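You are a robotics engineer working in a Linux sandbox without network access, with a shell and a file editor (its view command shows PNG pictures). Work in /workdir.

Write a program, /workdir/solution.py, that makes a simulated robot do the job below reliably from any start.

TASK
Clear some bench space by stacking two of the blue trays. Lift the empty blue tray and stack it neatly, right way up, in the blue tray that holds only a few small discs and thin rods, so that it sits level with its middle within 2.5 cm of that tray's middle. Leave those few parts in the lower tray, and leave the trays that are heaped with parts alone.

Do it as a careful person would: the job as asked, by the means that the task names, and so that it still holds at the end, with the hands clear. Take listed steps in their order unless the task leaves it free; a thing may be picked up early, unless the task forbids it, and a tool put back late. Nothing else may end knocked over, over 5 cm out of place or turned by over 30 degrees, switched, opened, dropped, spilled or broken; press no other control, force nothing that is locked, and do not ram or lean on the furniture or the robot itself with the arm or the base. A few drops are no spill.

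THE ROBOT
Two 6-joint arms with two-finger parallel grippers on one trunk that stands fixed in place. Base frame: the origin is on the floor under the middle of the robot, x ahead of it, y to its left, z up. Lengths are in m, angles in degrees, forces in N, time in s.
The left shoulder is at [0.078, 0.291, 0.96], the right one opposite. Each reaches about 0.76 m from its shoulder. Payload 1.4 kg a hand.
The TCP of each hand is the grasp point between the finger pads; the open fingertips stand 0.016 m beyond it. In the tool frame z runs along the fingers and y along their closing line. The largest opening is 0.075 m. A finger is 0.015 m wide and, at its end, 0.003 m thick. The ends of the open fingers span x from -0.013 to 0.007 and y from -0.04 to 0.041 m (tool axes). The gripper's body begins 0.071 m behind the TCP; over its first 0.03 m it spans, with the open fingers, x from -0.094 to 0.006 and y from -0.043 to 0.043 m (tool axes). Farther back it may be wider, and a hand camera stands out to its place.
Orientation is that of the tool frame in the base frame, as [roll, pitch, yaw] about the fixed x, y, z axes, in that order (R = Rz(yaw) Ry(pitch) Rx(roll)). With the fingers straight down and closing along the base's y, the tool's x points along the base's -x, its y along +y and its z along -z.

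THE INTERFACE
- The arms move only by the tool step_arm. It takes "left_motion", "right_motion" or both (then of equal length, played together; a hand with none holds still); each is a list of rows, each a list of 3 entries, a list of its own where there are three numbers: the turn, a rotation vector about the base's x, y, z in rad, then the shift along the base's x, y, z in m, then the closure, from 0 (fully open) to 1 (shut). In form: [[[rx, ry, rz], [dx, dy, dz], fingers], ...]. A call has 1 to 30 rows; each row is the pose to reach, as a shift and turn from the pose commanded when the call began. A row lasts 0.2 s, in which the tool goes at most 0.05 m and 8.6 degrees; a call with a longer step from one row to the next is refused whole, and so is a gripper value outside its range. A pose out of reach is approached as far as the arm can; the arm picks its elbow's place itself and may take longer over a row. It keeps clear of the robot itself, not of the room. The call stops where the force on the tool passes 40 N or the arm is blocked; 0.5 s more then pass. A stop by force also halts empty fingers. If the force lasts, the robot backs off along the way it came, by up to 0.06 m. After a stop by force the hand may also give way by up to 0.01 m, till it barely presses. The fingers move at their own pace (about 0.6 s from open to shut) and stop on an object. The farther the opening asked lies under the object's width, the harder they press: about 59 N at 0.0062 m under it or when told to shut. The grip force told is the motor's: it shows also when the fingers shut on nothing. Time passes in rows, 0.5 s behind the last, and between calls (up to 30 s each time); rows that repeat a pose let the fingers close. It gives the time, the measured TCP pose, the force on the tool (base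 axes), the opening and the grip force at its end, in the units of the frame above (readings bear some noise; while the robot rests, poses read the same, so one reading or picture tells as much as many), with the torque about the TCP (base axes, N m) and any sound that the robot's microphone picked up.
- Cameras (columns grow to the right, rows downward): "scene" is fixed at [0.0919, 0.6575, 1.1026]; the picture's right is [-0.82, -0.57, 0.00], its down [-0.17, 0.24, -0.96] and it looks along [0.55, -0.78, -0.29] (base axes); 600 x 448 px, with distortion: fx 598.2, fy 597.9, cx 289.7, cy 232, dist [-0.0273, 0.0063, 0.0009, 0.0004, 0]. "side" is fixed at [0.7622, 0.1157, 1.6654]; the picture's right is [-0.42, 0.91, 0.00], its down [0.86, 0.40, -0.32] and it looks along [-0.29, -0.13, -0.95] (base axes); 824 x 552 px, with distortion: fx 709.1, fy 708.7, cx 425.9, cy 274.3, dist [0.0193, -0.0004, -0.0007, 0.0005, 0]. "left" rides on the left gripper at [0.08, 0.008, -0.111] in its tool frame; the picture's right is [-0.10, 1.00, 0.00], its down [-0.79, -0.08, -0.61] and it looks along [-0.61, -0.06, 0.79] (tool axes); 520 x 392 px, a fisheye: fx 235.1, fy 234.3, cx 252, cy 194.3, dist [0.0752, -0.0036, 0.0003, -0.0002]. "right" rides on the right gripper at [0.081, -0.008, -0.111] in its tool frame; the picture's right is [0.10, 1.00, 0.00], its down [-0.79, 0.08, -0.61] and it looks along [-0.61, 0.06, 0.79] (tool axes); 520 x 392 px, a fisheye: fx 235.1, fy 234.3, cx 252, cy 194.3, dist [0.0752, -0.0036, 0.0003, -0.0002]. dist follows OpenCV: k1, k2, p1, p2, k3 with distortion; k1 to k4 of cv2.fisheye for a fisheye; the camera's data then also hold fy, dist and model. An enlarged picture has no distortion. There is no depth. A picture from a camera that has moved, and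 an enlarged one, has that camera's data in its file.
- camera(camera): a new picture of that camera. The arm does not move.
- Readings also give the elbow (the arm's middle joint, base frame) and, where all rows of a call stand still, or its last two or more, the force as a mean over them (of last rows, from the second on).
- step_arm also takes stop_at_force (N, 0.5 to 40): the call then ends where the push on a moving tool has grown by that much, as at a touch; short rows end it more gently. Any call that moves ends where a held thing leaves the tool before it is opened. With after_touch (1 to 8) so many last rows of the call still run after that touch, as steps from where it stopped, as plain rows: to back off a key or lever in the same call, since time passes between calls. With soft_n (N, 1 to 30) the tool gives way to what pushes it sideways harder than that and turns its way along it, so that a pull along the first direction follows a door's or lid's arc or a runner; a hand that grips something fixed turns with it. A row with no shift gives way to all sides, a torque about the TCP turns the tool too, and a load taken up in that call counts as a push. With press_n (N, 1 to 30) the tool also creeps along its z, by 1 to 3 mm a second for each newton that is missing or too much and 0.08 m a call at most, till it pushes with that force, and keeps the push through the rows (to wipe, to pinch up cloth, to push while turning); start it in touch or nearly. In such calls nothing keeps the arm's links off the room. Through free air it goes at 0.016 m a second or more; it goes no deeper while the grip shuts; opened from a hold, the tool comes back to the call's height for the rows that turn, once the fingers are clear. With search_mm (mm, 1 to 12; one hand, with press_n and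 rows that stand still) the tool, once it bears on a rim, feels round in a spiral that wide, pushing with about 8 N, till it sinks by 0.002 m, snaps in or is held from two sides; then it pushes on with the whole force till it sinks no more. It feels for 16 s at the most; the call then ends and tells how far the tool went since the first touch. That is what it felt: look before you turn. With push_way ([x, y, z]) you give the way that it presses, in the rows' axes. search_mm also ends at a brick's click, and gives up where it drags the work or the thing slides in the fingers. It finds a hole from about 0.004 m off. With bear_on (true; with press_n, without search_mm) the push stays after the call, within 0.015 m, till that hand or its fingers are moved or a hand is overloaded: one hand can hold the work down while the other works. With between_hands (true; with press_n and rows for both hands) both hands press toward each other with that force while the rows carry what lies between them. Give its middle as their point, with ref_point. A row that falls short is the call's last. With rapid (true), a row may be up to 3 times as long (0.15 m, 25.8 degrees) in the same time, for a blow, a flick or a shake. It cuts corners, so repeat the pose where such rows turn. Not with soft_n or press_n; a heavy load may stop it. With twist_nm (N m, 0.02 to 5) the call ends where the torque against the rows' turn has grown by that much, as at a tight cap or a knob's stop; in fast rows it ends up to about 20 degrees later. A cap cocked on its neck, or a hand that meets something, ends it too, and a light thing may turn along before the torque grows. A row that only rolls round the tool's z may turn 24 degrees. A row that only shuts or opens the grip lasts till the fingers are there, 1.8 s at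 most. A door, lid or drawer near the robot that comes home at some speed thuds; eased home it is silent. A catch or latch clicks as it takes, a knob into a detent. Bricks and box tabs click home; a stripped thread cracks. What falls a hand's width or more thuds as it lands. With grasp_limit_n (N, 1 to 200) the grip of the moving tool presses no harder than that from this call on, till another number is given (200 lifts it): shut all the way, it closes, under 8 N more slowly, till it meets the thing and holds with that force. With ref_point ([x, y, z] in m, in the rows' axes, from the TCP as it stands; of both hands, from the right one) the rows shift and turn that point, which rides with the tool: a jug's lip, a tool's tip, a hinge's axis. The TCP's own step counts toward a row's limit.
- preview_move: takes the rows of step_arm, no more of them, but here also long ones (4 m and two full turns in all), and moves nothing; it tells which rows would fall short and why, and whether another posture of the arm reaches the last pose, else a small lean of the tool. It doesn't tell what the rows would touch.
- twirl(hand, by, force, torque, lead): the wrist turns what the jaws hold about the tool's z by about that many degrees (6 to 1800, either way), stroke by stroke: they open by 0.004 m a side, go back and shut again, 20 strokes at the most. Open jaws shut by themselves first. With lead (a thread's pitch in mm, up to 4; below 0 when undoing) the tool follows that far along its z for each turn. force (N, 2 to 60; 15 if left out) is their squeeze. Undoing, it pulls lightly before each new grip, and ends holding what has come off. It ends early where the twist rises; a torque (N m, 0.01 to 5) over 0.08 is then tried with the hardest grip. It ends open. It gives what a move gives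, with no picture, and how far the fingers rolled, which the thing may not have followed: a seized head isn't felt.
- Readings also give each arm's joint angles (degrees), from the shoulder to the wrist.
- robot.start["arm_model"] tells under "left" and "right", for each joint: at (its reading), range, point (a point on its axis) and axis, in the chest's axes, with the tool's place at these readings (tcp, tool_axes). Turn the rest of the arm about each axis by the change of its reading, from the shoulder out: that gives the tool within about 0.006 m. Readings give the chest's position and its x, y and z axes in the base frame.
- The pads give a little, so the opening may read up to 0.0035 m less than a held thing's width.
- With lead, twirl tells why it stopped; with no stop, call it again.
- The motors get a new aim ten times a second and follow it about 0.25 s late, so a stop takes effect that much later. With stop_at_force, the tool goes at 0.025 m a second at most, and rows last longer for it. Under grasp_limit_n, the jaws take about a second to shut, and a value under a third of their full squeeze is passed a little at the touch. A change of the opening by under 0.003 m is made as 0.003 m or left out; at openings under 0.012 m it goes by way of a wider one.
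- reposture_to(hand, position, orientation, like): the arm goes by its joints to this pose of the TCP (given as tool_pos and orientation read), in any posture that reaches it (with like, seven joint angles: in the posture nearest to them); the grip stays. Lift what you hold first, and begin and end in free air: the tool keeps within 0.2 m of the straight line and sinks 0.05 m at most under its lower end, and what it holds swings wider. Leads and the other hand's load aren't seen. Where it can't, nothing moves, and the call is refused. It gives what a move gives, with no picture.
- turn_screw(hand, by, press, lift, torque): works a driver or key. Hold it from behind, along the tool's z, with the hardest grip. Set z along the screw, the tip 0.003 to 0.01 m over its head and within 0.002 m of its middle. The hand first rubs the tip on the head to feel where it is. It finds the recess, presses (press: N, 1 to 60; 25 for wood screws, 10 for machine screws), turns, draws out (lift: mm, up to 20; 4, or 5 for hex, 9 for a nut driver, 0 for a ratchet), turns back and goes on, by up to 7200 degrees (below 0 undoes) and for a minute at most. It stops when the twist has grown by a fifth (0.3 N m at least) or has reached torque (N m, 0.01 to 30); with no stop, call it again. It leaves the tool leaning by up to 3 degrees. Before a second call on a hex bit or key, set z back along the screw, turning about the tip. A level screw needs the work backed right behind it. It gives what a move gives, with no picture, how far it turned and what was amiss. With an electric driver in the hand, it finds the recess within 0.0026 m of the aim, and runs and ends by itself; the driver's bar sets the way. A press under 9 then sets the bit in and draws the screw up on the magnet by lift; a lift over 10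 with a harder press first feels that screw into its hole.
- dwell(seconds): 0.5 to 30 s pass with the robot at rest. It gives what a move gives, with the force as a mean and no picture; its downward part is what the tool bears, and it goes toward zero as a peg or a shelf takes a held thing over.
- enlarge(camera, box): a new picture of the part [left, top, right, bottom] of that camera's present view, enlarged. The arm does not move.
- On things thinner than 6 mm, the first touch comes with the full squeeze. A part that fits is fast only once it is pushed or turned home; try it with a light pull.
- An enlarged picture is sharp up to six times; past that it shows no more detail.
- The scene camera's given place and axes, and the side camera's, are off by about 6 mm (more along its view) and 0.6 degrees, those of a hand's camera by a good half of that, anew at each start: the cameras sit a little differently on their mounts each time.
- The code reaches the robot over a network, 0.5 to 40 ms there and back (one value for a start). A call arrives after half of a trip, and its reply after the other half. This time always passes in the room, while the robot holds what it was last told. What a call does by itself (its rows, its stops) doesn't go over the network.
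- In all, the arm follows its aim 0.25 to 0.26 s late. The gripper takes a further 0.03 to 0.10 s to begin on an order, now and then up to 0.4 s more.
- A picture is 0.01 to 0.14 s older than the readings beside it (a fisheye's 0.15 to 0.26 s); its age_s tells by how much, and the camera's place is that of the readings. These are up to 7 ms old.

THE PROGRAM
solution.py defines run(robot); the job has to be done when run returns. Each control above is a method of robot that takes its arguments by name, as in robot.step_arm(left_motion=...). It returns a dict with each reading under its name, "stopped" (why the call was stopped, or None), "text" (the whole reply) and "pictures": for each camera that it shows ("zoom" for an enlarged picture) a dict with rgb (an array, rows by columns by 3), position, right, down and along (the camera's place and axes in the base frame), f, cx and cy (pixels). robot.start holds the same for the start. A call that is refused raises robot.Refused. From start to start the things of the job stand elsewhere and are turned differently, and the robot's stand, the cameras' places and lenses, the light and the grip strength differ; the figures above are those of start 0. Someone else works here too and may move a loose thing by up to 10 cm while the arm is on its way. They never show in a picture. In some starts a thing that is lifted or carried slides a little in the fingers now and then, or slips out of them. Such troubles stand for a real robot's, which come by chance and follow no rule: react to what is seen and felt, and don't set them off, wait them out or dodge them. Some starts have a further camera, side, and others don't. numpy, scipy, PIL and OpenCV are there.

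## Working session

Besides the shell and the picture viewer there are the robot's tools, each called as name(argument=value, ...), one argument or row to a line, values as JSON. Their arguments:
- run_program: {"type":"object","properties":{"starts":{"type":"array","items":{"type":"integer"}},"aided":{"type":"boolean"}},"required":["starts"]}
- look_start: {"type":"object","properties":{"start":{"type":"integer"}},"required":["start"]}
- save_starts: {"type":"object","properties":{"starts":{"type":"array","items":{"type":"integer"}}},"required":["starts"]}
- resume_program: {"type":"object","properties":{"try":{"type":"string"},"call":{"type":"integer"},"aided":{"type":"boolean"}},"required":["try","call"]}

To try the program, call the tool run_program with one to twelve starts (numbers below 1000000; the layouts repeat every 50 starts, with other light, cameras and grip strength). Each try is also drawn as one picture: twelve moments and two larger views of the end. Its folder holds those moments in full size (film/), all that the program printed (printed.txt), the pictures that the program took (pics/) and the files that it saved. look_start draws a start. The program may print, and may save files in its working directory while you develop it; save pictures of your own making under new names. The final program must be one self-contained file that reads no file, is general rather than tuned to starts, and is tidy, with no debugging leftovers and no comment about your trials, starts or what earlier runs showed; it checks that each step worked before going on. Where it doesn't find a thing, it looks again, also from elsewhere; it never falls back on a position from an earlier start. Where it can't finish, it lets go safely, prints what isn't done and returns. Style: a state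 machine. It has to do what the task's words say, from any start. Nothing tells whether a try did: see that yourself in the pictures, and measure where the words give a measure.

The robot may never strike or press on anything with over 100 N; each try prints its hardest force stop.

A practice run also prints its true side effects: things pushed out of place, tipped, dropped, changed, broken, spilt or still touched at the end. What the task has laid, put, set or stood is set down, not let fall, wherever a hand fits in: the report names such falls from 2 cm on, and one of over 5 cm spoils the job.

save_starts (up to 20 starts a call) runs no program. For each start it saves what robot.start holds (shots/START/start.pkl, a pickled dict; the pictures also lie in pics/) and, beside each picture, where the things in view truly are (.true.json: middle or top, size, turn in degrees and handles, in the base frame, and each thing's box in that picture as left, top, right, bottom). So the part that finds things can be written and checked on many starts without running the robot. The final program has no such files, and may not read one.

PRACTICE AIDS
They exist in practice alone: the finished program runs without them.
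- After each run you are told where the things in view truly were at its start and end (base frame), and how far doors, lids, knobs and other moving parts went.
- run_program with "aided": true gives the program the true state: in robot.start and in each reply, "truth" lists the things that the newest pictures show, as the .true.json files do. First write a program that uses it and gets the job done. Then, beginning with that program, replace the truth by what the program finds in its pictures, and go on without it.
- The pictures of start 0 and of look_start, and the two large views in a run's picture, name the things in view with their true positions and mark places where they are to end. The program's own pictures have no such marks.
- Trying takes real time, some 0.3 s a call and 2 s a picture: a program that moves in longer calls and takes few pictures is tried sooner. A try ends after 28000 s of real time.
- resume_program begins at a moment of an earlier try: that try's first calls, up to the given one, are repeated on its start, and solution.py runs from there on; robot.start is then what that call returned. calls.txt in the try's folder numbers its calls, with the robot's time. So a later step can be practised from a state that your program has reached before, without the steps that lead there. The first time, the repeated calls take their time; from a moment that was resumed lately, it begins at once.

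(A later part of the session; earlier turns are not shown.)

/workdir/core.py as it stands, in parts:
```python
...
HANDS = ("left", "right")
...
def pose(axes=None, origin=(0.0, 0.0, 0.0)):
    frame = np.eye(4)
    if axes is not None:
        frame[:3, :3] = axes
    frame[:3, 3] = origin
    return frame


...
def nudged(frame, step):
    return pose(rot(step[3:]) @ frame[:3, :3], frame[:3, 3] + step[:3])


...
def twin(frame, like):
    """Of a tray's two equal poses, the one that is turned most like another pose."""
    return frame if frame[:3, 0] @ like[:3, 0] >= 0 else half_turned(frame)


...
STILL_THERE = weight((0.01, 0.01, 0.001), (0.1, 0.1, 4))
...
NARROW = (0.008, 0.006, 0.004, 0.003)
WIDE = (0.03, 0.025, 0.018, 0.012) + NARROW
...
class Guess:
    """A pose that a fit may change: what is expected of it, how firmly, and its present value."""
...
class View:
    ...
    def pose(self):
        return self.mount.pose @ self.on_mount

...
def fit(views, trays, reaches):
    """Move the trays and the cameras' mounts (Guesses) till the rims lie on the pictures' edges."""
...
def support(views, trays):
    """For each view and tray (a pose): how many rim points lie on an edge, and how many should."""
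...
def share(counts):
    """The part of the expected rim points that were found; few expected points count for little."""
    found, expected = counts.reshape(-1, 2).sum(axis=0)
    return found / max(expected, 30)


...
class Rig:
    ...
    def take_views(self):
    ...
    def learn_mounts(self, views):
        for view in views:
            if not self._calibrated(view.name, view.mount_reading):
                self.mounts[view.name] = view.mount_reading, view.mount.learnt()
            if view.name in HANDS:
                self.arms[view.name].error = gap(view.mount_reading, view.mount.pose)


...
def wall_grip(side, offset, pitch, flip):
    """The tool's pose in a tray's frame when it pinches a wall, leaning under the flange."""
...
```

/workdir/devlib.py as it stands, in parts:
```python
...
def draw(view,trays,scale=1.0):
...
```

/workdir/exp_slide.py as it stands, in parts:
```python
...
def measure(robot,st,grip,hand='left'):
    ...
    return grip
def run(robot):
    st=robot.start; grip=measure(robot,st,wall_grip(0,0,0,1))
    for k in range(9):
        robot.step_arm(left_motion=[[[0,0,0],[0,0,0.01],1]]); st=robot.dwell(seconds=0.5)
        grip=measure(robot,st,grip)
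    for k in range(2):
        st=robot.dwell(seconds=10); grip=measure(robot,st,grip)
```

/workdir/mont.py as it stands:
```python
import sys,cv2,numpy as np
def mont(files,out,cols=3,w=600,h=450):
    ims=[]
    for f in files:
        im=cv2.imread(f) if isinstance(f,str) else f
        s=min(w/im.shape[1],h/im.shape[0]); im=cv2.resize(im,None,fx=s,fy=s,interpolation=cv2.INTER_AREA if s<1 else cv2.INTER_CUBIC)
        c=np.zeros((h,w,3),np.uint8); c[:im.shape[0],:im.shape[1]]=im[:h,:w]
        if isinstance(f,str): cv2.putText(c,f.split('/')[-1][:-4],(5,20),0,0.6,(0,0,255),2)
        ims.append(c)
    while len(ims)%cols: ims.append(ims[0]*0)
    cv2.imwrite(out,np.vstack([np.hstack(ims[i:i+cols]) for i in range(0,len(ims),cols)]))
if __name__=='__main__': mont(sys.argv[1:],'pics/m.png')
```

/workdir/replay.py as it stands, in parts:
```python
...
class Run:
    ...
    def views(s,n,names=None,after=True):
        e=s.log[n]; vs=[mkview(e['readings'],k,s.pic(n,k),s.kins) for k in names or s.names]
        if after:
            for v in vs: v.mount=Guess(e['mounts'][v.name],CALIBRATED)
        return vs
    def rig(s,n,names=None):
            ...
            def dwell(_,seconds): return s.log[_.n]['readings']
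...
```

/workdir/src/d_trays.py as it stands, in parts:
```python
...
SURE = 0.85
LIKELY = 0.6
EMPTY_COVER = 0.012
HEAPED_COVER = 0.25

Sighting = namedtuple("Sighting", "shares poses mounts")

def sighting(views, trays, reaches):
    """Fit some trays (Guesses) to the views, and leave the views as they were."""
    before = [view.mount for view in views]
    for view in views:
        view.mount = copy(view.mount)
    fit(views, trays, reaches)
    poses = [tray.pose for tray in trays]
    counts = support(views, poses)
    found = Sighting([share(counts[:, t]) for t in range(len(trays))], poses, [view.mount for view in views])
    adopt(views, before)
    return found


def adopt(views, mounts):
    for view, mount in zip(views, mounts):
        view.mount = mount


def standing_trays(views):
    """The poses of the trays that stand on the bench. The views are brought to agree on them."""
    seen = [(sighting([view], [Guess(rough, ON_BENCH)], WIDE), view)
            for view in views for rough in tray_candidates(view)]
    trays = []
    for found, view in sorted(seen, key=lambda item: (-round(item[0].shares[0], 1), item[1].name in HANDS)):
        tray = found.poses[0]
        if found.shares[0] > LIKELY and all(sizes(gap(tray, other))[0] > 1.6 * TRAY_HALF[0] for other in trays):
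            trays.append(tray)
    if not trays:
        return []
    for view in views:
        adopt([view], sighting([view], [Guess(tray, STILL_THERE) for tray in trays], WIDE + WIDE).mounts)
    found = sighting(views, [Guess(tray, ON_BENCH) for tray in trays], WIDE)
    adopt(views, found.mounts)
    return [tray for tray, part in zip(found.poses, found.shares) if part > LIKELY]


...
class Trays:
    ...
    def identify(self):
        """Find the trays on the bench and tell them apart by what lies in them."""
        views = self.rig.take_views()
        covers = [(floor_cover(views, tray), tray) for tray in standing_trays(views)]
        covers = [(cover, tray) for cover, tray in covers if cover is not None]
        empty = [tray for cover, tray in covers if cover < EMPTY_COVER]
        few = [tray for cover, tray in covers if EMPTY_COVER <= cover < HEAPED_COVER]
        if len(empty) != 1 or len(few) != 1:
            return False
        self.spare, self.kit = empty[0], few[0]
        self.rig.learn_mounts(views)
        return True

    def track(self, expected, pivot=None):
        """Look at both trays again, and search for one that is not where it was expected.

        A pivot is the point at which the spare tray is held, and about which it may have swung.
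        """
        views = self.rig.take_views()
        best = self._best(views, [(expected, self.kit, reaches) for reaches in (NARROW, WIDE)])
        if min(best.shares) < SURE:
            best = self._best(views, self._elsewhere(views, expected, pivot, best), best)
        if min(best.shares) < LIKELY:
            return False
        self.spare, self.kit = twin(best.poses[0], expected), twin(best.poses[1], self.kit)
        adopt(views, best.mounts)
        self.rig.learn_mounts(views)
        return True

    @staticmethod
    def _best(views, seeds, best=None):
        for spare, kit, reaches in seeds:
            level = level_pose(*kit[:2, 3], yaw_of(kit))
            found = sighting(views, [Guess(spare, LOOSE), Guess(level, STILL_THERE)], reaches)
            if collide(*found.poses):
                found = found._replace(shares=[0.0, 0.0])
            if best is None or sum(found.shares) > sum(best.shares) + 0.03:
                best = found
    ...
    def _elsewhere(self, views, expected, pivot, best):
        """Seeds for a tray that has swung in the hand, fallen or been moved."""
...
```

resume_program(
  try="012_start9",
  call=30,
)

```text
start 9: the program ran to its end; ended at 63 s after 32 calls; force stops 0; side effects: spare tray is still touched; picture: runs/016_start9/film.png
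truly, at the start (base frame, m): spare tray middle [0.62, -0.109, 0.768], turned 135.0 degrees; kit tray middle [0.519, 0.208, 0.768], turned 149.0 degrees; insulating sleeve middle [0.482, 0.259, 0.755], turned -129.0 degrees; insulating sleeve middle [0.496, 0.283, 0.755], turned -120.0 degrees; wired heater core middle [0.503, 0.145, 0.757], turned -120.0 degrees; wired heater core middle [0.487, 0.112, 0.757], turned -124.0 degrees; wired heater core middle [0.52, 0.179, 0.757], turned -116.0 degrees; insulating sleeve middle [0.51, 0.306, 0.755], turned -111.0 degrees
truly, at the end (base frame, m): spare tray middle [0.61, -0.103, 0.817], turned 135.0 degrees; kit tray middle [0.519, 0.208, 0.768], turned 149.0 degrees; wired heater core middle [0.487, 0.112, 0.757], turned -124.0 degrees; wired heater core middle [0.503, 0.145, 0.757], turned -120.0 degrees; wired heater core middle [0.52, 0.179, 0.757], turned -116.0 degrees; silicone disc middle [0.417, 0.159, 0.756], turned 149.0 degrees; silicone disc middle [0.441, 0.191, 0.756], turned -171.0 degrees; burnt silicone disc middle [0.465, 0.223, 0.756], turned -131.0 degrees; disc tub lid middle [0.764, 0.156, 0.798], turned -45.0 degrees; disc tub middle [0.764, 0.156, 0.775], turned -45.0 degrees; insulating sleeve middle [0.482, 0.259, 0.755], turned -129.0 degrees; insulating sleeve middle [0.496, 0.283, 0.755], turned -120.0 degrees; finished heater unit middle [0.87, -0.026, 0.757], turned 45.0 degrees; insulating sleeve middle [0.51, 0.306, 0.755], turned -111.0 degrees; finished heater unit middle [0.897, 0.005, 0.757], turned 49.0 degrees; finished heater unit middle [0.927, 0.037, 0.757], turned 42.0 degrees
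t 24.4 z 0.783 w 8.8 F 55 sh 1.00 tip [ 93.1   2.  -18. ] L 31.3 p 0.0 [-4.7, 2.3, 1.4] [-0.1, -0.12, 0.05]
t 26.4 z 0.784 w 8.8 F 55 sh 1.00 tip [ 93.7   2.3 -17.5] L 31.1 p 0.1 [-2.3, 1.6, -1.5] [-0.08, -0.04, -0.02]
t 28.2 z 0.786 w 8.8 F 54 sh 1.00 tip [ 93.4   0.5 -17.7] L 31.3 p 0.3 [0.5, 0.0, -2.0] [-0.1, -0.1, -0.03]
t 30.1 z 0.794 w 8.8 F 55 sh 1.00 tip [ 91.8   0.6 -18.8] L 33.1 p 0.4 [0.0, 0.4, -1.5] [-0.02, -0.12, -0.07]
t 32.0 z 0.802 w 8.6 F 55 sh 1.00 tip [ 92.    0.2 -17.6] L 34.6 p 0.5 [-0.8, 0.0, -3.8] [-0.03, -0.04, -0.02]
t 33.9 z 0.807 w 8.6 F 55 sh 1.00 tip [ 91.9   0.1 -17.8] L 34.8 p 0.5 [1.2, -0.8, -4.2] [-0.02, 0.03, -0.03]
t 35.8 z 0.814 w 8.6 F 55 sh 1.00 tip [ 91.3   0.7 -18.6] L 35.1 p 0.4 [0.2, 0.5, -4.2] [0.02, 0.05, -0.05]
t 37.6 z 0.825 w 8.6 F 55 sh 1.00 tip [ 91.3   0.3 -18.3] L 35.1 p 0.4 [0.0, 1.5, -4.6] [0.04, 0.08, -0.04]
t 39.5 z 0.834 w 8.6 F 55 sh 1.00 tip [ 92.1  -0.2 -17.2] L 34.9 p 0.6 [0.5, -0.1, -3.5] [0.01, 0.06, -0.04]
t 41.4 z 0.844 w 8.6 F 55 sh 1.00 tip [ 91.8   0.5 -17.4] L 35.0 p 0.4 [0.5, -0.1, -3.0] [0.01, 0.05, -0.05]
t 52.1 z 0.846 w 8.6 F 55 sh 1.00 tip [ 91.9  -0.5 -16.8] L 35.1 p 0.6 [0.3, -0.3, -4.5] [0.03, 0.05, -0.02]
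t 62.8 z 0.847 w 8.6 F 56 sh 1.00 tip [ 92.3   0.  -17. ] L 35.2 p 0.6 [0.4, -0.7, -3.7] [0.01, 0.06, -0.05]
```

```bash
cd /workdir && python - <<'E'
s=open('exp_slide.py').read()
s=s[:s.index('def run')]+'''def run(robot):
    st=robot.start; grip=measure(robot,st,wall_grip(0,0,0,1))
    for rep in range(3):
        robot.step_arm(left_motion=[[[0,0,0],[0,0,0.075*(k+1)/7],1] for k in range(7)])
        robot.step_arm(left_motion=[[[0,0,0],[0,0,0.008*(k+1)],1] for k in range(2)])
        st=robot.dwell(seconds=0.5); grip=measure(robot,st,grip)
        robot.step_arm(left_motion=[[[0,0,0],[0,0,-0.091*(k+1)/9],1] for k in range(9)])
        st=robot.dwell(seconds=0.5); grip=measure(robot,st,grip)
'''
open('exp_slide.py','w').write(s)
E
cat core.py exp_slide.py > solution.py
```

```text
(no output)
```

resume_program(
  try="012_start9",
  call=30,
)

```text
start 9: the program ran to its end; ended at 47 s after 22 calls; force stops 0; side effects: spare tray is still touched; picture: runs/017_start9/film.png
truly, at the start (base frame, m): spare tray middle [0.62, -0.109, 0.768], turned 135.0 degrees; kit tray middle [0.519, 0.208, 0.768], turned 149.0 degrees; insulating sleeve middle [0.482, 0.259, 0.755], turned -129.0 degrees; insulating sleeve middle [0.496, 0.283, 0.755], turned -120.0 degrees; wired heater core middle [0.503, 0.145, 0.757], turned -120.0 degrees; wired heater core middle [0.487, 0.112, 0.757], turned -124.0 degrees; wired heater core middle [0.52, 0.179, 0.757], turned -116.0 degrees; insulating sleeve middle [0.51, 0.306, 0.755], turned -111.0 degrees
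truly, at the end (base frame, m): spare tray middle [0.62, -0.112, 0.772], turned 135.0 degrees; kit tray middle [0.519, 0.208, 0.768], turned 149.0 degrees; wired heater core middle [0.487, 0.112, 0.757], turned -124.0 degrees; wired heater core middle [0.503, 0.145, 0.757], turned -120.0 degrees; wired heater core middle [0.52, 0.179, 0.757], turned -116.0 degrees; burnt silicone disc middle [0.465, 0.223, 0.756], turned -131.0 degrees; disc tub lid middle [0.764, 0.156, 0.798], turned -45.0 degrees; disc tub middle [0.764, 0.156, 0.775], turned -45.0 degrees; insulating sleeve middle [0.482, 0.259, 0.755], turned -129.0 degrees; finished heater unit middle [0.87, -0.026, 0.757], turned 45.0 degrees; insulating sleeve middle [0.496, 0.283, 0.755], turned -120.0 degrees; insulating sleeve middle [0.51, 0.306, 0.755], turned -111.0 degrees; finished heater unit middle [0.897, 0.005, 0.757], turned 49.0 degrees; finished heater unit middle [0.927, 0.037, 0.757], turned 42.0 degrees; finished heater unit middle [0.952, 0.066, 0.757], turned 44.0 degrees
t 24.4 z 0.783 w 8.8 F 55 sh 1.00 tip [ 93.1   2.  -18. ] L 31.3 p 0.0 [-4.7, 2.3, 1.4] [-0.1, -0.12, 0.05]
t 28.4 z 0.845 w 8.6 F 55 sh 1.00 tip [ 92.1  -0.  -17.2] L 34.7 p 0.5 [1.0, 0.7, -3.6] [0.02, 0.05, -0.04]
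t 31.9 z 0.790 w 8.6 F 56 sh 1.00 tip [ 92.5  -0.1 -17.1] L 34.2 p 0.5 [-1.3, 1.8, 2.7] [-0.08, -0.06, -0.02]
t 35.9 z 0.845 w 8.6 F 55 sh 1.00 tip [ 91.4   0.1 -18.4] L 34.6 p 0.5 [-0.1, 0.3, -3.5] [0.06, 0.08, -0.04]
t 39.4 z 0.790 w 8.6 F 55 sh 1.00 tip [ 92.4  -0.  -17.4] L 34.2 p 0.6 [-1.8, 1.0, 1.4] [-0.12, 0.02, -0.04]
t 43.4 z 0.846 w 8.6 F 55 sh 1.00 tip [ 91.7  -0.  -17.6] L 34.3 p 0.7 [0.3, 0.7, -3.6] [0.05, 0.07, -0.06]
t 46.9 z 0.789 w 8.6 F 55 sh 1.00 tip [ 92.2  -0.2 -17.6] L 34.0 p 0.6 [-1.4, 0.9, 2.3] [-0.08, 0.03, -0.07]
```

```bash
cd /workdir && cat replay.py t7.py; python replay.py 011_start15:5 011_start15:7
```

```text
from devlib import *
from mont import mont
class Run:
    def __init__(s,d):
        s.d=d if '/' in d else 'runs/'+d
        L=pickle.load(open(s.d+'/log.pkl','rb')); s.log={e['n']:e for e in L['log']}; s.start=L['start']
        s.names=list(L['log'][0]['mounts'])
        s.files={n:[f for f in sorted(glob.glob(f'{s.d}/pics/*_{n}.png'),key=lambda f:int(os.path.basename(f).split('_')[0])) if not os.path.basename(f).startswith('000_')] for n in s.names}
        s.kins={h:Kinematics(s.start,h) for h in HANDS}
    def pic(s,n,name):
        f=s.files[name][n-1]; j=json.load(open(f[:-4]+'.json')); j=dict(j); j['rgb']=cv2.imread(f)[...,::-1].copy()
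        if 'f' not in j: j['f']=j['fx']
        return j
    def views(s,n,names=None,after=True):
        e=s.log[n]; vs=[mkview(e['readings'],k,s.pic(n,k),s.kins) for k in names or s.names]
        if after:
            for v in vs: v.mount=Guess(e['mounts'][v.name],CALIBRATED)
        return vs
    def rig(s,n,names=None):
        e=s.log[n]; r=Rig.__new__(Rig); r.readings=dict(e['readings'],arm_model=s.start['arm_model'])
        r.arms={h:Arm(r,h) for h in HANDS}; r.cameras=names or s.names
        for h in HANDS: r.arms[h].error=e['old_errors'][h]
        r.mounts={k:(a,Guess(b,c)) for k,(a,b,c) in e['old_mounts'].items()}
        class Rob:
            n=None
            def dwell(_,seconds): return s.log[_.n]['readings']
            def camera(_,camera): return {'pictures':{camera:s.pic(_.n,camera)}}
        r.robot=Rob(); r.robot.n=n
        return r
def crop(view,im,T,scale,pad=25):
    px,ok=view.project(place(T,RIM_POINTS))
    if not ok.any(): return im
    lo=np.maximum((px[ok].min(0)-pad)*scale,0).astype(int); hi=((px[ok].max(0)+pad)*scale).astype(int)
    return im[lo[1]:hi[1],lo[0]:hi[0]]
if __name__=='__main__':
    ims=[]
    for a in sys.argv[1:]:
        d,n=a.split(':'); R=Run(d); n=int(n); e=R.log[n]
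        for v in R.views(n): ims.append(crop(v,draw(v,[e['spare'],e['kit']],3),e['kit'],3,20))
    mont(ims,'pics/m.png',cols=len(R.names),w=480,h=360)
from replay import *
def rel_true(e):
    s,k=e['truth']['spare tray'],e['truth']['kit tray']
    return (np.array(s['centre'])-k['centre'])*1000, s['tilt']
def replay(d,names=None,verbose=True):
    R=Run(d); out=[]
    rig=R.rig(1,names); T=Trays(rig)
    for n,e in R.log.items():
        rig.robot.n=n; t=time.time()
        vs=[]
        tv=Rig.take_views
        def tk(self): vs[:]=tv(self); return vs
        Rig.take_views=tk
        ok=T.identify() if e['what']=='identify' else T.track(*e['args'])
        Rig.take_views=tv
        t=time.time()-t
        if T.spare is None: print(n,'FAIL'); continue
        c=support(vs,[T.spare,T.kit]); r,tl=rel_true(e); est=(T.spare-T.kit)[:3,3]*1000
        out.append((ok,np.linalg.norm(r[:2])<30 and r[2]<50,*(est-r),tilt_of(T.spare)-tl,share(c[:,0]),share(c[:,1])))
        if verbose or not ok: print(d,n,'ok' if ok else 'FAIL','%.1fs'%t,'rel',r.round(0),tl,'err',(est-r).round(1),'tilt %.1f'%tilt_of(T.spare),' '.join('%s %d/%d %d/%d' % (x.name[:2], *c[k].ravel()) for k,x in enumerate(vs)))
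    return np.array(out,float)
if __name__=='__main__':
    a=sys.argv[1:]; names=None; q='-q' in a
    if '-n' in a: names=['scene','right','left']
    for d in a:
        if d[0]!='-':
            o=replay(d,names,not q); near=o[:,1]>0
            if q: print(d,'ok %d/%d'%(o[:,0].sum(),len(o)),'near: max|err|',np.abs(o[near,2:6]).max(0).round(1) if near.any() else None,'mean',o[near,2:5].mean(0).round(1) if near.any() else None,'min share',o[:,6:].min(0).round(2),'far max',np.abs(o[~near,2:6]).max(0).round(1))
```

View /workdir/pics/m.png

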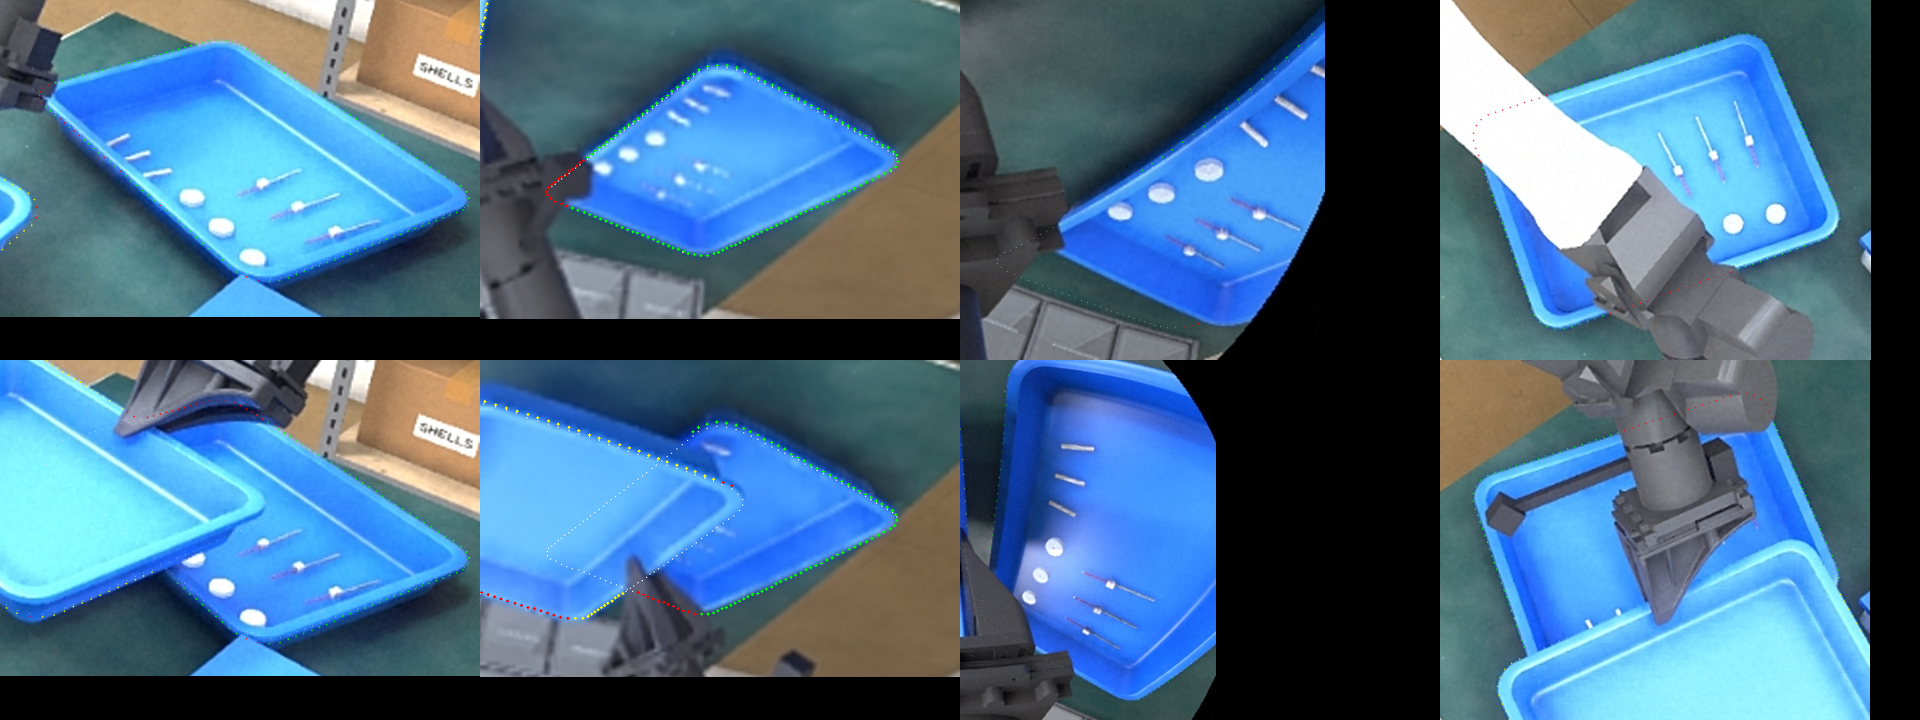

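```bash
cd /workdir && python t7.py 011_start15 | head -9; python - <<'E'
p='src/d_trays.py'
s=open(p).read()
s=s.replace('''        if min(best.shares) < LIKELY:
            return False
        self.spare, self.kit = twin''','''        if min(best.shares) < LIKELY:
            return False
        best = self._best(views, [(*best.poses, WIDE)], best)
        self.spare, self.kit = twin''')
open(p,'w').write(s)
E
python t7.py 011_start15 | head -9; python t7.py -q 010_start0 010_start1 010_start13 011_start2 011_start7 011_start10 011_start11 011_start15 011_start16;  python t7.py -q -n 010_start0 010_start1 010_start13 011_start2 011_start7 011_start10 011_start11 011_start15 011_start16
```

```text
011_start15 1 ok 2.2s rel [ 143. -347.    0.] 0 err [1.9 3.6 0.1] tilt 0.0 sc 132/136 111/136 ri 111/136 136/136 le 136/136 136/136 si 113/113 136/136
011_start15 2 ok 0.2s rel [ 143. -347.    0.] 0 err [2.1 3.6 0.7] tilt 0.1 sc 132/136 118/130 ri 128/136 110/110 le 90/91 18/18 si 113/113 102/102
011_start15 3 ok 0.2s rel [ 143. -347.    0.] 0 err [2.4 3.6 0.9] tilt 0.2 sc 133/136 112/118 ri 124/133 109/109 le 79/79 14/14 si 109/109 105/105
011_start15 4 ok 0.2s rel [ 143. -347.    0.] 0 err [2.2 4.  0.7] tilt 0.1 sc 125/129 133/136 ri 109/118 124/124 le 61/64 5/5 si 98/98 104/104
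011_start15 5 ok 0.5s rel [ 140. -345.   43.] 9 err [ 4.   2.3 -0.5] tilt 8.5 sc 129/132 122/131 ri 111/119 119/119 le 13/62 16/19 si 104/104 103/103
011_start15 6 ok 0.5s rel [ 143. -353.   78.] 0 err [ 2.7  5.1 -1.3] tilt 1.1 sc 112/131 123/135 ri 116/119 113/113 le 27/60 18/18 si 99/103 106/106
011_start15 7 ok 1.0s rel [  67. -182.   83.] 1 err [ 2.5  2.3 -4.1] tilt 1.3 sc 81/99 71/73 ri 78/108 72/72 le 56/60 37/37 si 93/93 68/68
011_start15 8 ok 0.2s rel [ 2. -3. 80.] 3 err [ 0.8 -0.5  0.3] tilt 3.3 sc 124/124 76/82 ri 112/117 83/83 le 59/62 27/27 si 71/71 48/48
011_start15 9 ok 0.2s rel [ 1.  6. 62.] 5 err [ 0.7 -1.5  0.9] tilt 4.9 sc 105/117 73/78 ri 109/110 79/79 le 64/64 23/23 si 70/70 68/68
011_start15 1 ok 2.2s rel [ 143. -347.    0.] 0 err [1.9 3.6 0.1] tilt 0.0 sc 132/136 111/136 ri 111/136 136/136 le 136/136 136/136 si 113/113 136/136
011_start15 2 ok 0.5s rel [ 143. -347.    0.] 0 err [2.1 3.6 0.7] tilt 0.1 sc 132/136 118/130 ri 128/136 110/110 le 90/91 18/18 si 113/113 102/102
011_start15 3 ok 0.5s rel [ 143. -347.    0.] 0 err [2.4 3.6 0.9] tilt 0.2 sc 133/136 112/118 ri 124/133 109/109 le 79/79 14/14 si 109/109 105/105
011_start15 4 ok 0.5s rel [ 143. -347.    0.] 0 err [2.2 4.  0.7] tilt 0.1 sc 125/129 133/136 ri 109/118 124/124 le 61/64 5/5 si 98/98 104/104
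011_start15 5 ok 0.8s rel [ 140. -345.   43.] 9 err [ 4.1  2.2 -0.7] tilt 8.6 sc 128/131 122/131 ri 113/121 119/119 le 62/63 19/19 si 105/105 103/103
011_start15 6 ok 0.5s rel [ 143. -353.   78.] 0 err [ 2.5  4.6 -0.7] tilt 0.7 sc 110/131 122/135 ri 116/119 113/113 le 53/63 15/17 si 99/103 106/106
011_start15 7 ok 0.5s rel [  67. -182.   83.] 1 err [ 3.1 -0.1 -0.9] tilt 0.4 sc 64/99 71/73 ri 107/109 73/73 le 62/62 38/38 si 94/94 68/68
011_start15 8 ok 0.4s rel [ 2. -3. 80.] 3 err [ 0.8 -0.5  0.3] tilt 3.3 sc 124/124 76/82 ri 112/117 83/83 le 59/62 27/27 si 71/71 48/48
011_start15 9 ok 0.4s rel [ 1.  6. 62.] 5 err [ 0.7 -1.5  0.9] tilt 4.9 sc 105/117 73/78 ri 109/110 79/79 le 64/64 23/23 si 70/70 68/68
010_start0 ok 13/13 near: max|err| [0.6 0.3 1.  0.3] mean [ 0.3 -0.3  0.9] min share [0.93 0.99] far max [1.6 2.  1.7 0.5]
010_start1 ok 15/15 near: max|err| [0.5 1.7 0.7 0.6] mean [-0.2 -0.6 -0.5] min share [0.95 0.97] far max [2.3 4.2 1.4 0.6]
010_start13 ok 13/13 near: max|err| [1.8 1.2 0.5 0.2] mean [ 1.6 -1.   0.4] min share [0.95 0.96] far max [3.2 2.1 1.6 0.7]
011_start2 ok 10/10 near: max|err| [0.3 0.5 1.5 0.4] mean [0.3 0.  1. ] min share [0.95 0.99] far max [0.6 3.4 1.3 0.6]
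011_start7 ok 11/11 near: max|err| [0.7 1.2 1.8 0.6] mean [ 0.7 -1.1  1.7] min share [0.96 0.94] far max [1.4 2.2 0.9 0.5]
011_start10 ok 10/10 near: max|err| [1.2 0.5 1.  0.6] mean [ 0.8  0.2 -0.6] min share [0.69 0.63] far max [1.1 1.8 1.9 0.3]
011_start11 ok 13/13 near: max|err| [1.5 0.5 0.4 0.1] mean [ 1.4 -0.3 -0. ] min share [0.88 0.74] far max [1.4 1.7 1.1 0.6]
011_start15 ok 16/16 near: max|err| [1.5 0.3 2.7 0.3] mean [1.1 0.  1.8] min share [0.9  0.95] far max [4.1 4.6 1.2 0.7]
011_start16 ok 10/10 near: max|err| [1.1 1.3 0.4 0.3] mean [1.  0.7 0.2] min share [0.96 0.96] far max [1.6 1.  1.  0.6]
010_start0 ok 13/13 near: max|err| [1.4 2.3 0.5 0.4] mean [ 1.1 -1.5  0. ] min share [0.92 0.99] far max [3.2 4.9 1.7 0.6]
010_start1 ok 15/15 near: max|err| [0.1 1.9 0.9 0.7] mean [ 0.  -0.7 -0.8] min share [0.94 0.97] far max [2.7 8.9 1.1 0.6]
010_start13 ok 13/13 near: max|err| [2.2 0.7 0.2 0.2] mean [ 2.  -0.5  0.1] min share [0.92 0.96] far max [2.9 6.6 1.6 0.4]
011_start2 ok 10/10 near: max|err| [0.5 2.4 1.3 0.2] mean [0.2 1.  0.4] min share [0.93 0.98] far max [1.7 5.4 1.8 0.6]
011_start7 ok 11/11 near: max|err| [0.4 0.3 2.8 0.6] mean [0.3 0.2 2.6] min share [0.95 0.93] far max [2.2 3.7 1.2 0.5]
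011_start10 5 FAIL 3.5s rel [ 158. -210.   72.] 1 err [  0.9   7.7 -70.7] tilt 0.1 sc 0/136 98/136 ri 0/106 19/39 le 15/130 5/136
011_start10 6 FAIL 3.6s rel [  82. -109.   75.] 2 err [ 76.9 -93.3 -73.7] tilt 0.1 sc 0/136 74/136 ri 0/61 15/80 le 13/115 8/136
011_start10 ok 8/10 near: max|err| [3.9 2.3 4.3 0.4] mean [-1.5  1.2 -2.6] min share [0.04 0.28] far max [76.9 93.3 73.7  1.9]
011_start11 ok 13/13 near: max|err| [2.1 0.8 0.6 0.1] mean [ 1.7 -0.6 -0.2] min share [0.85 0.74] far max [3.9 2.7 1.4 0.6]
011_start15 ok 16/16 near: max|err| [2.8 0.7 3.  0.7] mean [ 2.1 -0.4  1.9] min share [0.89 0.97] far max [7.  9.9 3.  1. ]
011_start16 ok 10/10 near: max|err| [1.8 2.1 0.6 0.4] mean [1.7 0.6 0.2] min share [0.94 0.95] far max [1.7 3.8 1.5 0.4]
```

```bash
cd /workdir && python t7.py 011_start10; python t7.py -n 011_start10; python t7.py 011_start11 | head -7; cat > full.py <<'E'
from replay import *
ims=[]
for a in sys.argv[1:]:
    d,n=a.split(':'); R=Run(d); n=int(n); e=R.log[n]
    for v in R.views(n): ims.append(draw(v,[e['spare'],e['kit']],1))
mont(ims,'pics/m.png',cols=len(R.names),w=500,h=380)
E
python full.py 011_start10:1 011_start10:4 011_start10:5
```

```text
011_start10 1 ok 2.2s rel [ 159. -204.    0.] 0 err [-0.7  0.4  0.7] tilt 0.1 sc 135/136 136/136 ri 129/136 126/136 le 13/134 42/136 si 136/136 136/136
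011_start10 2 ok 6.6s rel [ 159. -204.    0.] 0 err [-0.6  0.3  1.1] tilt 0.2 sc 135/136 136/136 ri 107/118 35/37 le 15/136 41/136 si 136/136 136/136
011_start10 3 ok 7.1s rel [ 159. -204.    0.] 0 err [-0.6  0.3  1.2] tilt 0.2 sc 135/136 136/136 ri 95/108 32/38 le 14/125 42/136 si 124/124 136/136
011_start10 4 ok 7.1s rel [ 159. -204.    0.] 0 err [-0.5  0.3  1.1] tilt 0.2 sc 122/123 136/136 ri 88/97 29/34 le 14/122 32/136 si 118/120 136/136
011_start10 5 ok 5.5s rel [ 158. -210.   72.] 1 err [-1.1  0.9  1.2] tilt 1.0 sc 89/89 94/94 ri 74/77 13/13 le 0/69 32/136 si 119/119 136/136
011_start10 6 ok 5.2s rel [  82. -109.   75.] 2 err [-1.   0.7 -0.4] tilt 1.9 sc 69/69 41/41 ri 64/64 26/26 le 0/94 4/95 si 73/73 85/85
011_start10 7 ok 5.3s rel [ 2. -1. 73.] 1 err [ 0.6  0.5 -1.3] tilt 0.7 sc 114/114 80/80 ri 80/80 25/25 le 1/55 30/52 si 97/97 18/18
011_start10 8 ok 3.3s rel [-2. -7. 67.] 5 err [ 0.6  1.8 -1.9] tilt 4.7 sc 108/110 80/80 ri 69/78 23/23 le 2/59 28/49 si 97/97 17/17
011_start10 9 ok 4.9s rel [ 0.  0. 29.] 1 err [ 0.4  0.5 -1. ] tilt 0.6 sc 104/104 71/71 ri 77/77 15/15 le 6/70 0/42 si 69/69 15/15
011_start10 10 ok 4.0s rel [ 0.  1. 28.] 1 err [ 1.2 -0.1 -0.1] tilt 0.4 sc 115/115 70/70 ri 96/96 62/69 le 3/88 25/43 si 76/76 31/31
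011_start10 1 ok 1.5s rel [ 159. -204.    0.] 0 err [-2.3  2.6 -0.5] tilt 0.0 sc 135/136 136/136 ri 128/136 126/136 le 0/136 42/136
011_start10 2 ok 4.0s rel [ 159. -204.    0.] 0 err [-0.5  1.9  1.1] tilt 0.1 sc 135/136 136/136 ri 109/120 37/37 le 15/136 40/136
011_start10 3 ok 4.5s rel [ 159. -204.    0.] 0 err [-0.2  1.8  1.4] tilt 0.1 sc 135/136 136/136 ri 95/108 35/38 le 14/124 42/136
011_start10 4 ok 4.5s rel [ 159. -204.    0.] 0 err [-0.1  1.7  1.3] tilt 0.1 sc 122/123 136/136 ri 88/98 31/34 le 14/121 32/136
011_start10 5 FAIL 3.3s rel [ 158. -210.   72.] 1 err [  0.9   7.7 -70.7] tilt 0.1 sc 0/136 98/136 ri 0/106 19/39 le 15/130 5/136
011_start10 6 FAIL 3.5s rel [  82. -109.   75.] 2 err [ 76.9 -93.3 -73.7] tilt 0.1 sc 0/136 74/136 ri 0/61 15/80 le 13/115 8/136
011_start10 7 ok 3.6s rel [ 2. -1. 73.] 1 err [-0.3  0.4 -2. ] tilt 0.9 sc 113/113 80/80 ri 79/79 25/25 le 7/82 7/52
011_start10 8 ok 3.7s rel [-2. -7. 67.] 5 err [ 0.1  1.  -2. ] tilt 4.8 sc 109/110 80/80 ri 69/78 23/23 le 8/80 0/50
011_start10 9 ok 2.3s rel [ 0.  0. 29.] 1 err [-3.9  2.3 -4.3] tilt 0.9 sc 101/101 71/71 ri 76/77 13/13 le 7/76 30/40
011_start10 10 ok 2.4s rel [ 0.  1. 28.] 1 err [ 1.   0.1 -0.9] tilt 0.6 sc 114/115 70/70 ri 100/100 59/69 le 0/96 30/43
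011_start11 1 ok 2.3s rel [ 151. -310.    0.] 0 err [-1.4  1.5  0.4] tilt 0.0 sc 136/136 91/136 ri 136/136 136/136 le 136/136 133/133 si 136/136 136/136
011_start11 2 ok 0.7s rel [  89. -288.    0.] 0 err [-0.4  1.3  0.7] tilt 0.1 sc 136/136 91/136 ri 81/81 0/0 le 136/136 133/133 si 134/134 136/136
011_start11 3 ok 0.5s rel [  89. -288.    0.] 0 err [-0.6  1.5  0.7] tilt 0.1 sc 136/136 91/136 ri 136/136 136/136 le 136/136 134/134 si 136/136 136/136
011_start11 4 ok 0.5s rel [  89. -288.    0.] 0 err [-0.9  1.1  0.4] tilt 0.1 sc 136/136 91/136 ri 112/121 35/35 le 136/136 134/134 si 136/136 136/136
011_start11 5 ok 0.5s rel [  89. -288.    0.] 0 err [-0.9  1.1  0.4] tilt 0.1 sc 136/136 91/136 ri 105/115 24/24 le 136/136 134/134 si 134/134 136/136
011_start11 6 ok 0.5s rel [  89. -288.    0.] 0 err [-0.9  1.   0.4] tilt 0.1 sc 130/130 91/136 ri 89/99 12/12 le 124/125 134/134 si 121/121 136/136
011_start11 7 ok 0.5s rel [  85. -290.   66.] 2 err [0.2 1.5 0.3] tilt 2.1 sc 123/128 73/118 ri 84/88 21/21 le 127/127 134/134 si 127/127 136/136
```

View /workdir/pics/m.png

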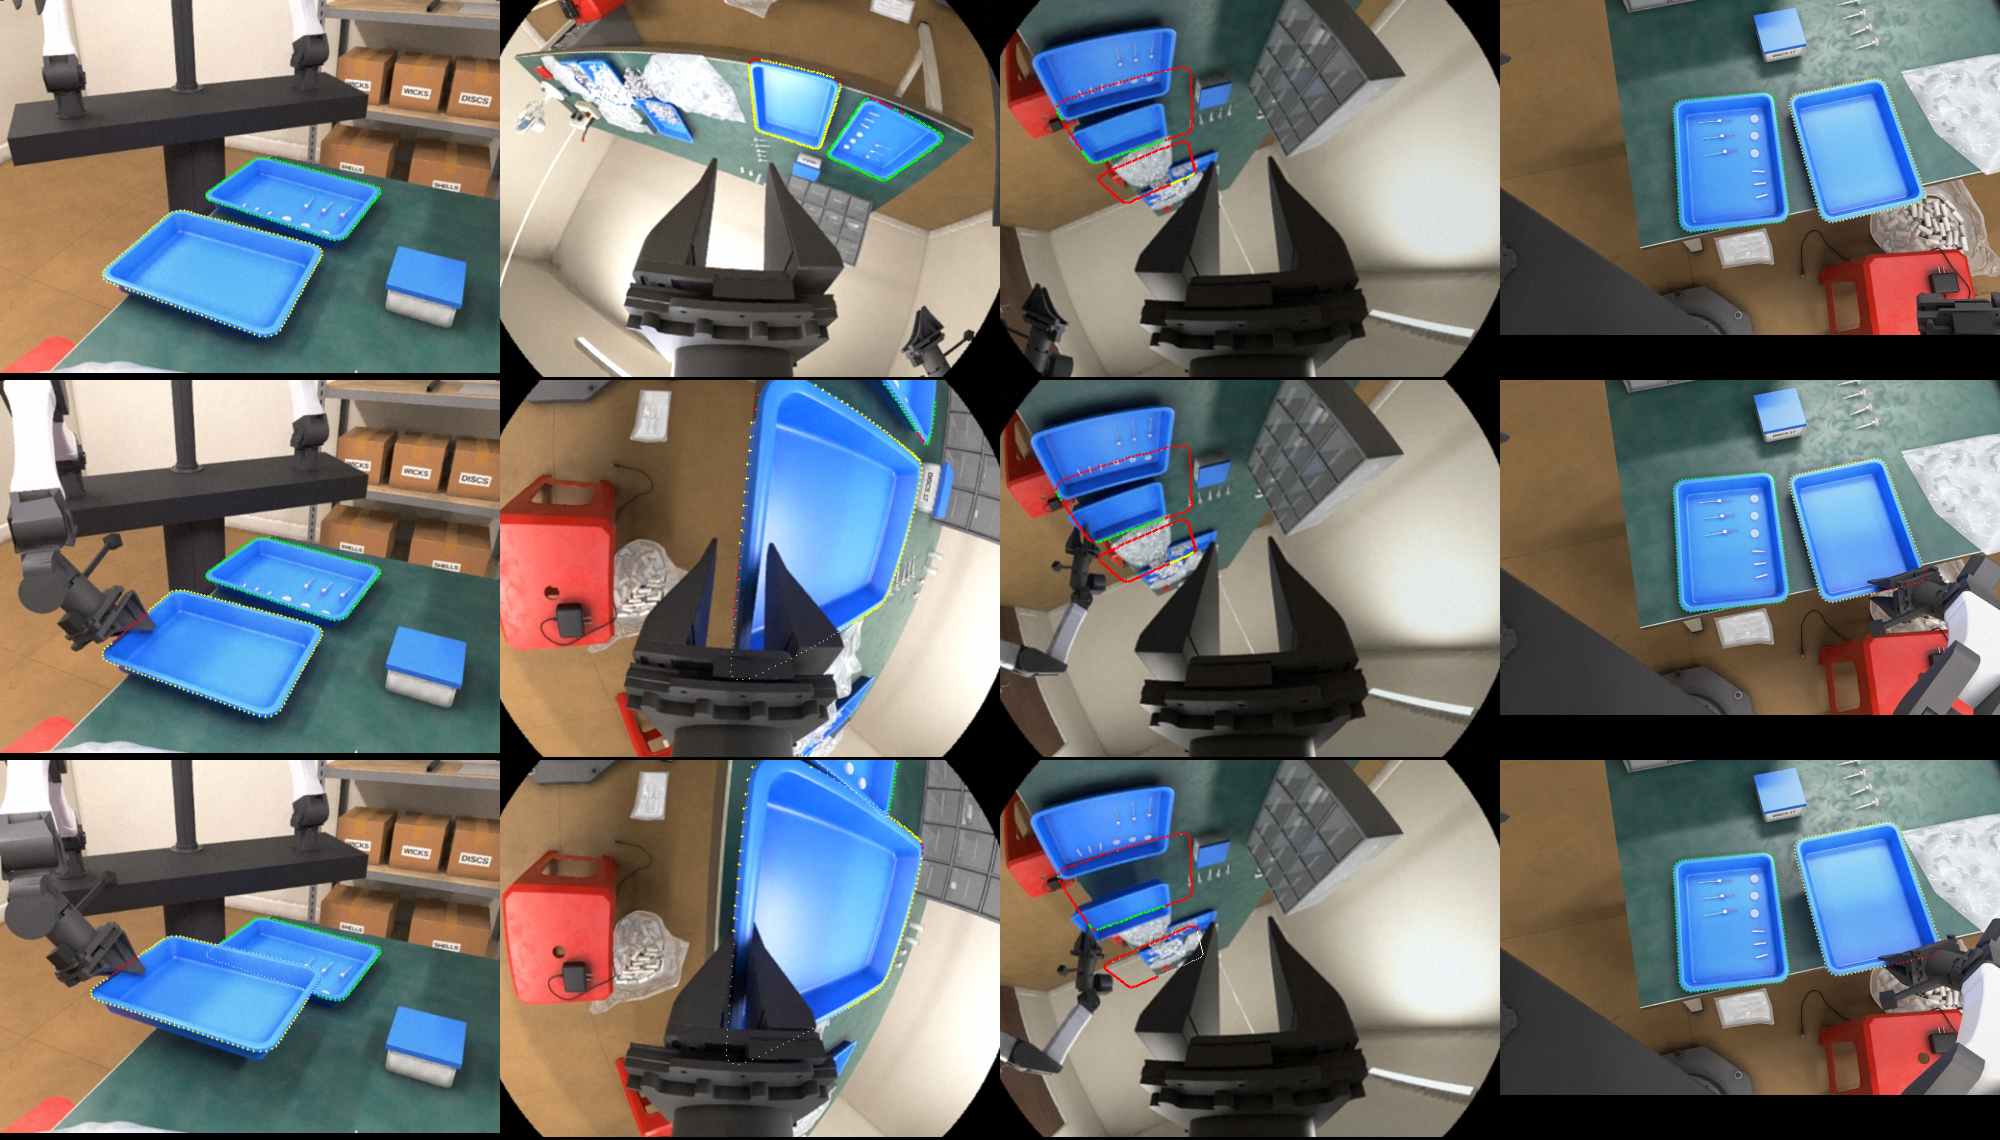

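```bash
cd /workdir && python - <<'E'
p='src/d_trays.py'
s=open(p).read()
s=s.replace('''HEAPED_COVER = 0.25
''','''HEAPED_COVER = 0.25
AIMS = sorted(np.radians(list(itertools.product((0, 3.5, -3.5, 7, -7), repeat=2))), key=np.linalg.norm)
''')
s=s.replace('''def standing_trays(views):''','''def aimed_mount(view, trays):
    """The mount with which a view agrees best with some trays (poses), from all plausible turns."""
    start, axes = view.mount, view.pose[:3, :2]
    most, best = -1, start
    for aim in AIMS:
        if most > SURE or np.linalg.norm(aim) > 2.5 * start.firmness[3, 3] ** -0.5:
            break
        view.mount = Guess(start.expected, start.firmness, nudged(start.pose, np.r_[0, 0, 0, axes @ aim]))
        guesses = [Guess(tray, STILL_THERE) for tray in trays]
        fit([view], guesses, WIDE)
        part = share(support([view], [guess.pose for guess in guesses]))
        if part > most + 0.03:
            most, best = part, view.mount
    view.mount = start
    return best


def standing_trays(views):''')
s=s.replace('''    for view in views:
        adopt([view], sighting([view], [Guess(tray, STILL_THERE) for tray in trays], WIDE + WIDE).mounts)
''','''    adopt(views, [aimed_mount(view, trays) for view in views])
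''')
old=s[s.index("        self.spare, self.kit = empty[0], few[0]"):s.index("    @staticmethod")]
new='''        self._accept(views, empty[0], few[0])
        return True

    def track(self, expected, pivot=None):
        """Look at both trays again, and search for one that is not where it was expected.

        A pivot is the point at which the spare tray is held, and about which it may have swung.
        """
        views = self.rig.take_views()
        best = self._reaimed(views, self._best(views, [(expected, self.kit, reaches) for reaches in (NARROW, WIDE)]))
        if min(best.shares) < SURE:
            best = self._reaimed(views, self._best(views, self._elsewhere(views, expected, pivot, best), best))
        if min(best.shares) < LIKELY:
            return False
        adopt(views, best.mounts)
        self._accept(views, twin(best.poses[0], expected), twin(best.poses[1], self.kit))
        return True

    def _accept(self, views, spare, kit):
        self.spare, self.kit = spare, kit
        self.rig.learn_mounts([view for view in views if share(support([view], [spare, kit])) > LIKELY])

    def _reaimed(self, views, best):
        """The better of a sighting and its repeat with the hands' cameras aimed anew."""
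        before = [view.mount for view in views]
        adopt(views, [aimed_mount(view, best.poses) if view.name in HANDS else view.mount for view in views])
        best = self._best(views, [(*best.poses, NARROW)], best)
        adopt(views, before)
        return best

'''
s=s.replace(old,new)
open(p,'w').write(s)
E
R="010_start0 010_start1 010_start13 011_start2 011_start7 011_start10 011_start11 011_start15 011_start16"
python -c "import devlib"; (python t7.py -q $R > /tmp/a.txt &  python t7.py -q -n $R > /tmp/b.txt; wait); cat /tmp/a.txt /tmp/b.txt; python t7.py -n 011_start10; python t7.py 011_start15 | sed -n 5,7p; nproc
```

```text
010_start0 ok 13/13 near: max|err| [0.6 0.3 1.  0.3] mean [ 0.3 -0.3  0.9] min share [0.93 0.98] far max [1.6 2.  1.7 0.5]
010_start1 ok 15/15 near: max|err| [0.5 1.7 0.7 0.6] mean [-0.2 -0.6 -0.5] min share [0.95 0.97] far max [2.3 4.2 1.4 0.6]
010_start13 ok 13/13 near: max|err| [1.8 1.2 0.6 0.1] mean [ 1.5 -1.   0.5] min share [0.95 0.97] far max [3.2 2.1 1.6 0.7]
011_start2 ok 10/10 near: max|err| [0.3 0.5 1.5 0.4] mean [0.3 0.1 1. ] min share [0.95 0.99] far max [0.6 3.4 1.3 0.6]
011_start7 ok 11/11 near: max|err| [0.7 1.2 1.8 0.6] mean [ 0.7 -1.1  1.7] min share [0.96 0.94] far max [1.4 2.2 0.9 0.5]
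011_start10 ok 10/10 near: max|err| [1.8 2.  0.8 0.4] mean [ 1.8 -1.7  0.7] min share [0.97 0.97] far max [1.6 0.7 1.1 0.2]
011_start11 ok 13/13 near: max|err| [1.5 0.5 0.4 0.1] mean [ 1.4 -0.3 -0. ] min share [0.88 0.74] far max [1.4 1.7 1.1 0.6]
011_start15 ok 16/16 near: max|err| [1.5 0.3 2.7 0.3] mean [1.1 0.  1.8] min share [0.9  0.95] far max [4.  4.6 1.2 0.6]
011_start16 ok 10/10 near: max|err| [1.1 1.3 0.4 0.3] mean [1.  0.7 0.2] min share [0.96 0.96] far max [1.6 1.  1.  0.6]
010_start0 ok 13/13 near: max|err| [1.4 2.3 0.5 0.4] mean [ 1.1 -1.5  0. ] min share [0.92 0.99] far max [3.2 4.9 1.7 0.6]
010_start1 ok 15/15 near: max|err| [0.1 1.9 0.9 0.7] mean [ 0.  -0.7 -0.8] min share [0.94 0.97] far max [2.7 8.9 1.1 0.6]
010_start13 ok 13/13 near: max|err| [2.1 0.7 0.2 0.2] mean [ 2.  -0.5  0.1] min share [0.92 0.96] far max [2.9 6.6 1.6 0.4]
011_start2 ok 10/10 near: max|err| [0.5 2.4 1.3 0.2] mean [0.2 1.  0.4] min share [0.93 0.98] far max [1.7 5.4 1.8 0.6]
011_start7 ok 11/11 near: max|err| [0.4 0.3 2.8 0.6] mean [0.3 0.2 2.6] min share [0.95 0.93] far max [2.2 3.8 1.2 0.5]
011_start10 ok 10/10 near: max|err| [5.2 3.4 2.  0.2] mean [ 3.6 -3.   1.3] min share [0.96 0.92] far max [2.5 1.9 1.8 0.3]
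011_start11 ok 13/13 near: max|err| [2.1 0.8 0.6 0.1] mean [ 1.7 -0.6 -0.2] min share [0.85 0.74] far max [3.9 2.7 1.4 0.6]
011_start15 ok 16/16 near: max|err| [2.8 0.7 3.  0.7] mean [ 2.1 -0.4  1.9] min share [0.92 0.97] far max [7.  9.9 3.5 1. ]
011_start16 ok 10/10 near: max|err| [1.8 2.1 0.6 0.4] mean [1.7 0.6 0.2] min share [0.94 0.95] far max [1.7 3.8 1.5 0.4]
011_start10 1 ok 1.7s rel [ 159. -204.    0.] 0 err [-2.5  1.4  0.3] tilt 0.0 sc 135/136 136/136 ri 129/136 126/136 le 136/136 136/136
011_start10 2 ok 0.4s rel [ 159. -204.    0.] 0 err [-1.9  1.2  1.1] tilt 0.3 sc 135/136 136/136 ri 107/118 37/37 le 136/136 136/136
011_start10 3 ok 0.4s rel [ 159. -204.    0.] 0 err [-1.9  1.3  1.3] tilt 0.3 sc 135/136 136/136 ri 95/109 35/38 le 136/136 136/136
011_start10 4 ok 0.4s rel [ 159. -204.    0.] 0 err [-1.8  1.2  1.2] tilt 0.3 sc 122/123 136/136 ri 88/98 29/34 le 121/123 136/136
011_start10 5 ok 0.3s rel [ 158. -210.   72.] 1 err [-1.4  1.9  1.8] tilt 1.3 sc 88/88 94/94 ri 75/77 13/13 le 125/125 136/136
011_start10 6 ok 0.3s rel [  82. -109.   75.] 2 err [-0.9  0.7 -0.2] tilt 2.2 sc 69/69 41/41 ri 65/65 26/26 le 121/121 95/95
011_start10 7 ok 0.4s rel [ 2. -1. 73.] 1 err [ 1.4 -0.9 -0.8] tilt 0.9 sc 113/113 80/80 ri 80/80 21/25 le 120/120 54/54
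011_start10 8 ok 0.3s rel [-2. -7. 67.] 5 err [ 1.2  0.  -1.2] tilt 4.8 sc 109/110 80/80 ri 69/78 20/23 le 85/85 51/51
011_start10 9 ok 0.3s rel [ 0.  0. 29.] 1 err [ 2.  -2.5  0.6] tilt 0.8 sc 101/101 71/71 ri 78/78 14/16 le 82/82 44/44
011_start10 10 ok 0.3s rel [ 0.  1. 28.] 1 err [ 5.2 -3.4  2. ] tilt 1.1 sc 111/114 70/70 ri 93/95 28/36 le 97/97 41/45
011_start15 5 ok 0.7s rel [ 140. -345.   43.] 9 err [ 4.   2.3 -0.7] tilt 8.5 sc 128/132 123/131 ri 113/121 119/119 le 63/63 18/18 si 105/105 103/103
011_start15 6 ok 1.6s rel [ 143. -353.   78.] 0 err [ 2.5  4.6 -0.7] tilt 0.6 sc 111/132 122/135 ri 115/118 113/113 le 52/63 17/17 si 99/103 106/106
011_start15 7 ok 0.4s rel [  67. -182.   83.] 1 err [ 3.1 -0.  -0.9] tilt 0.5 sc 65/99 71/73 ri 107/109 73/73 le 62/62 38/38 si 94/94 68/68
2
```

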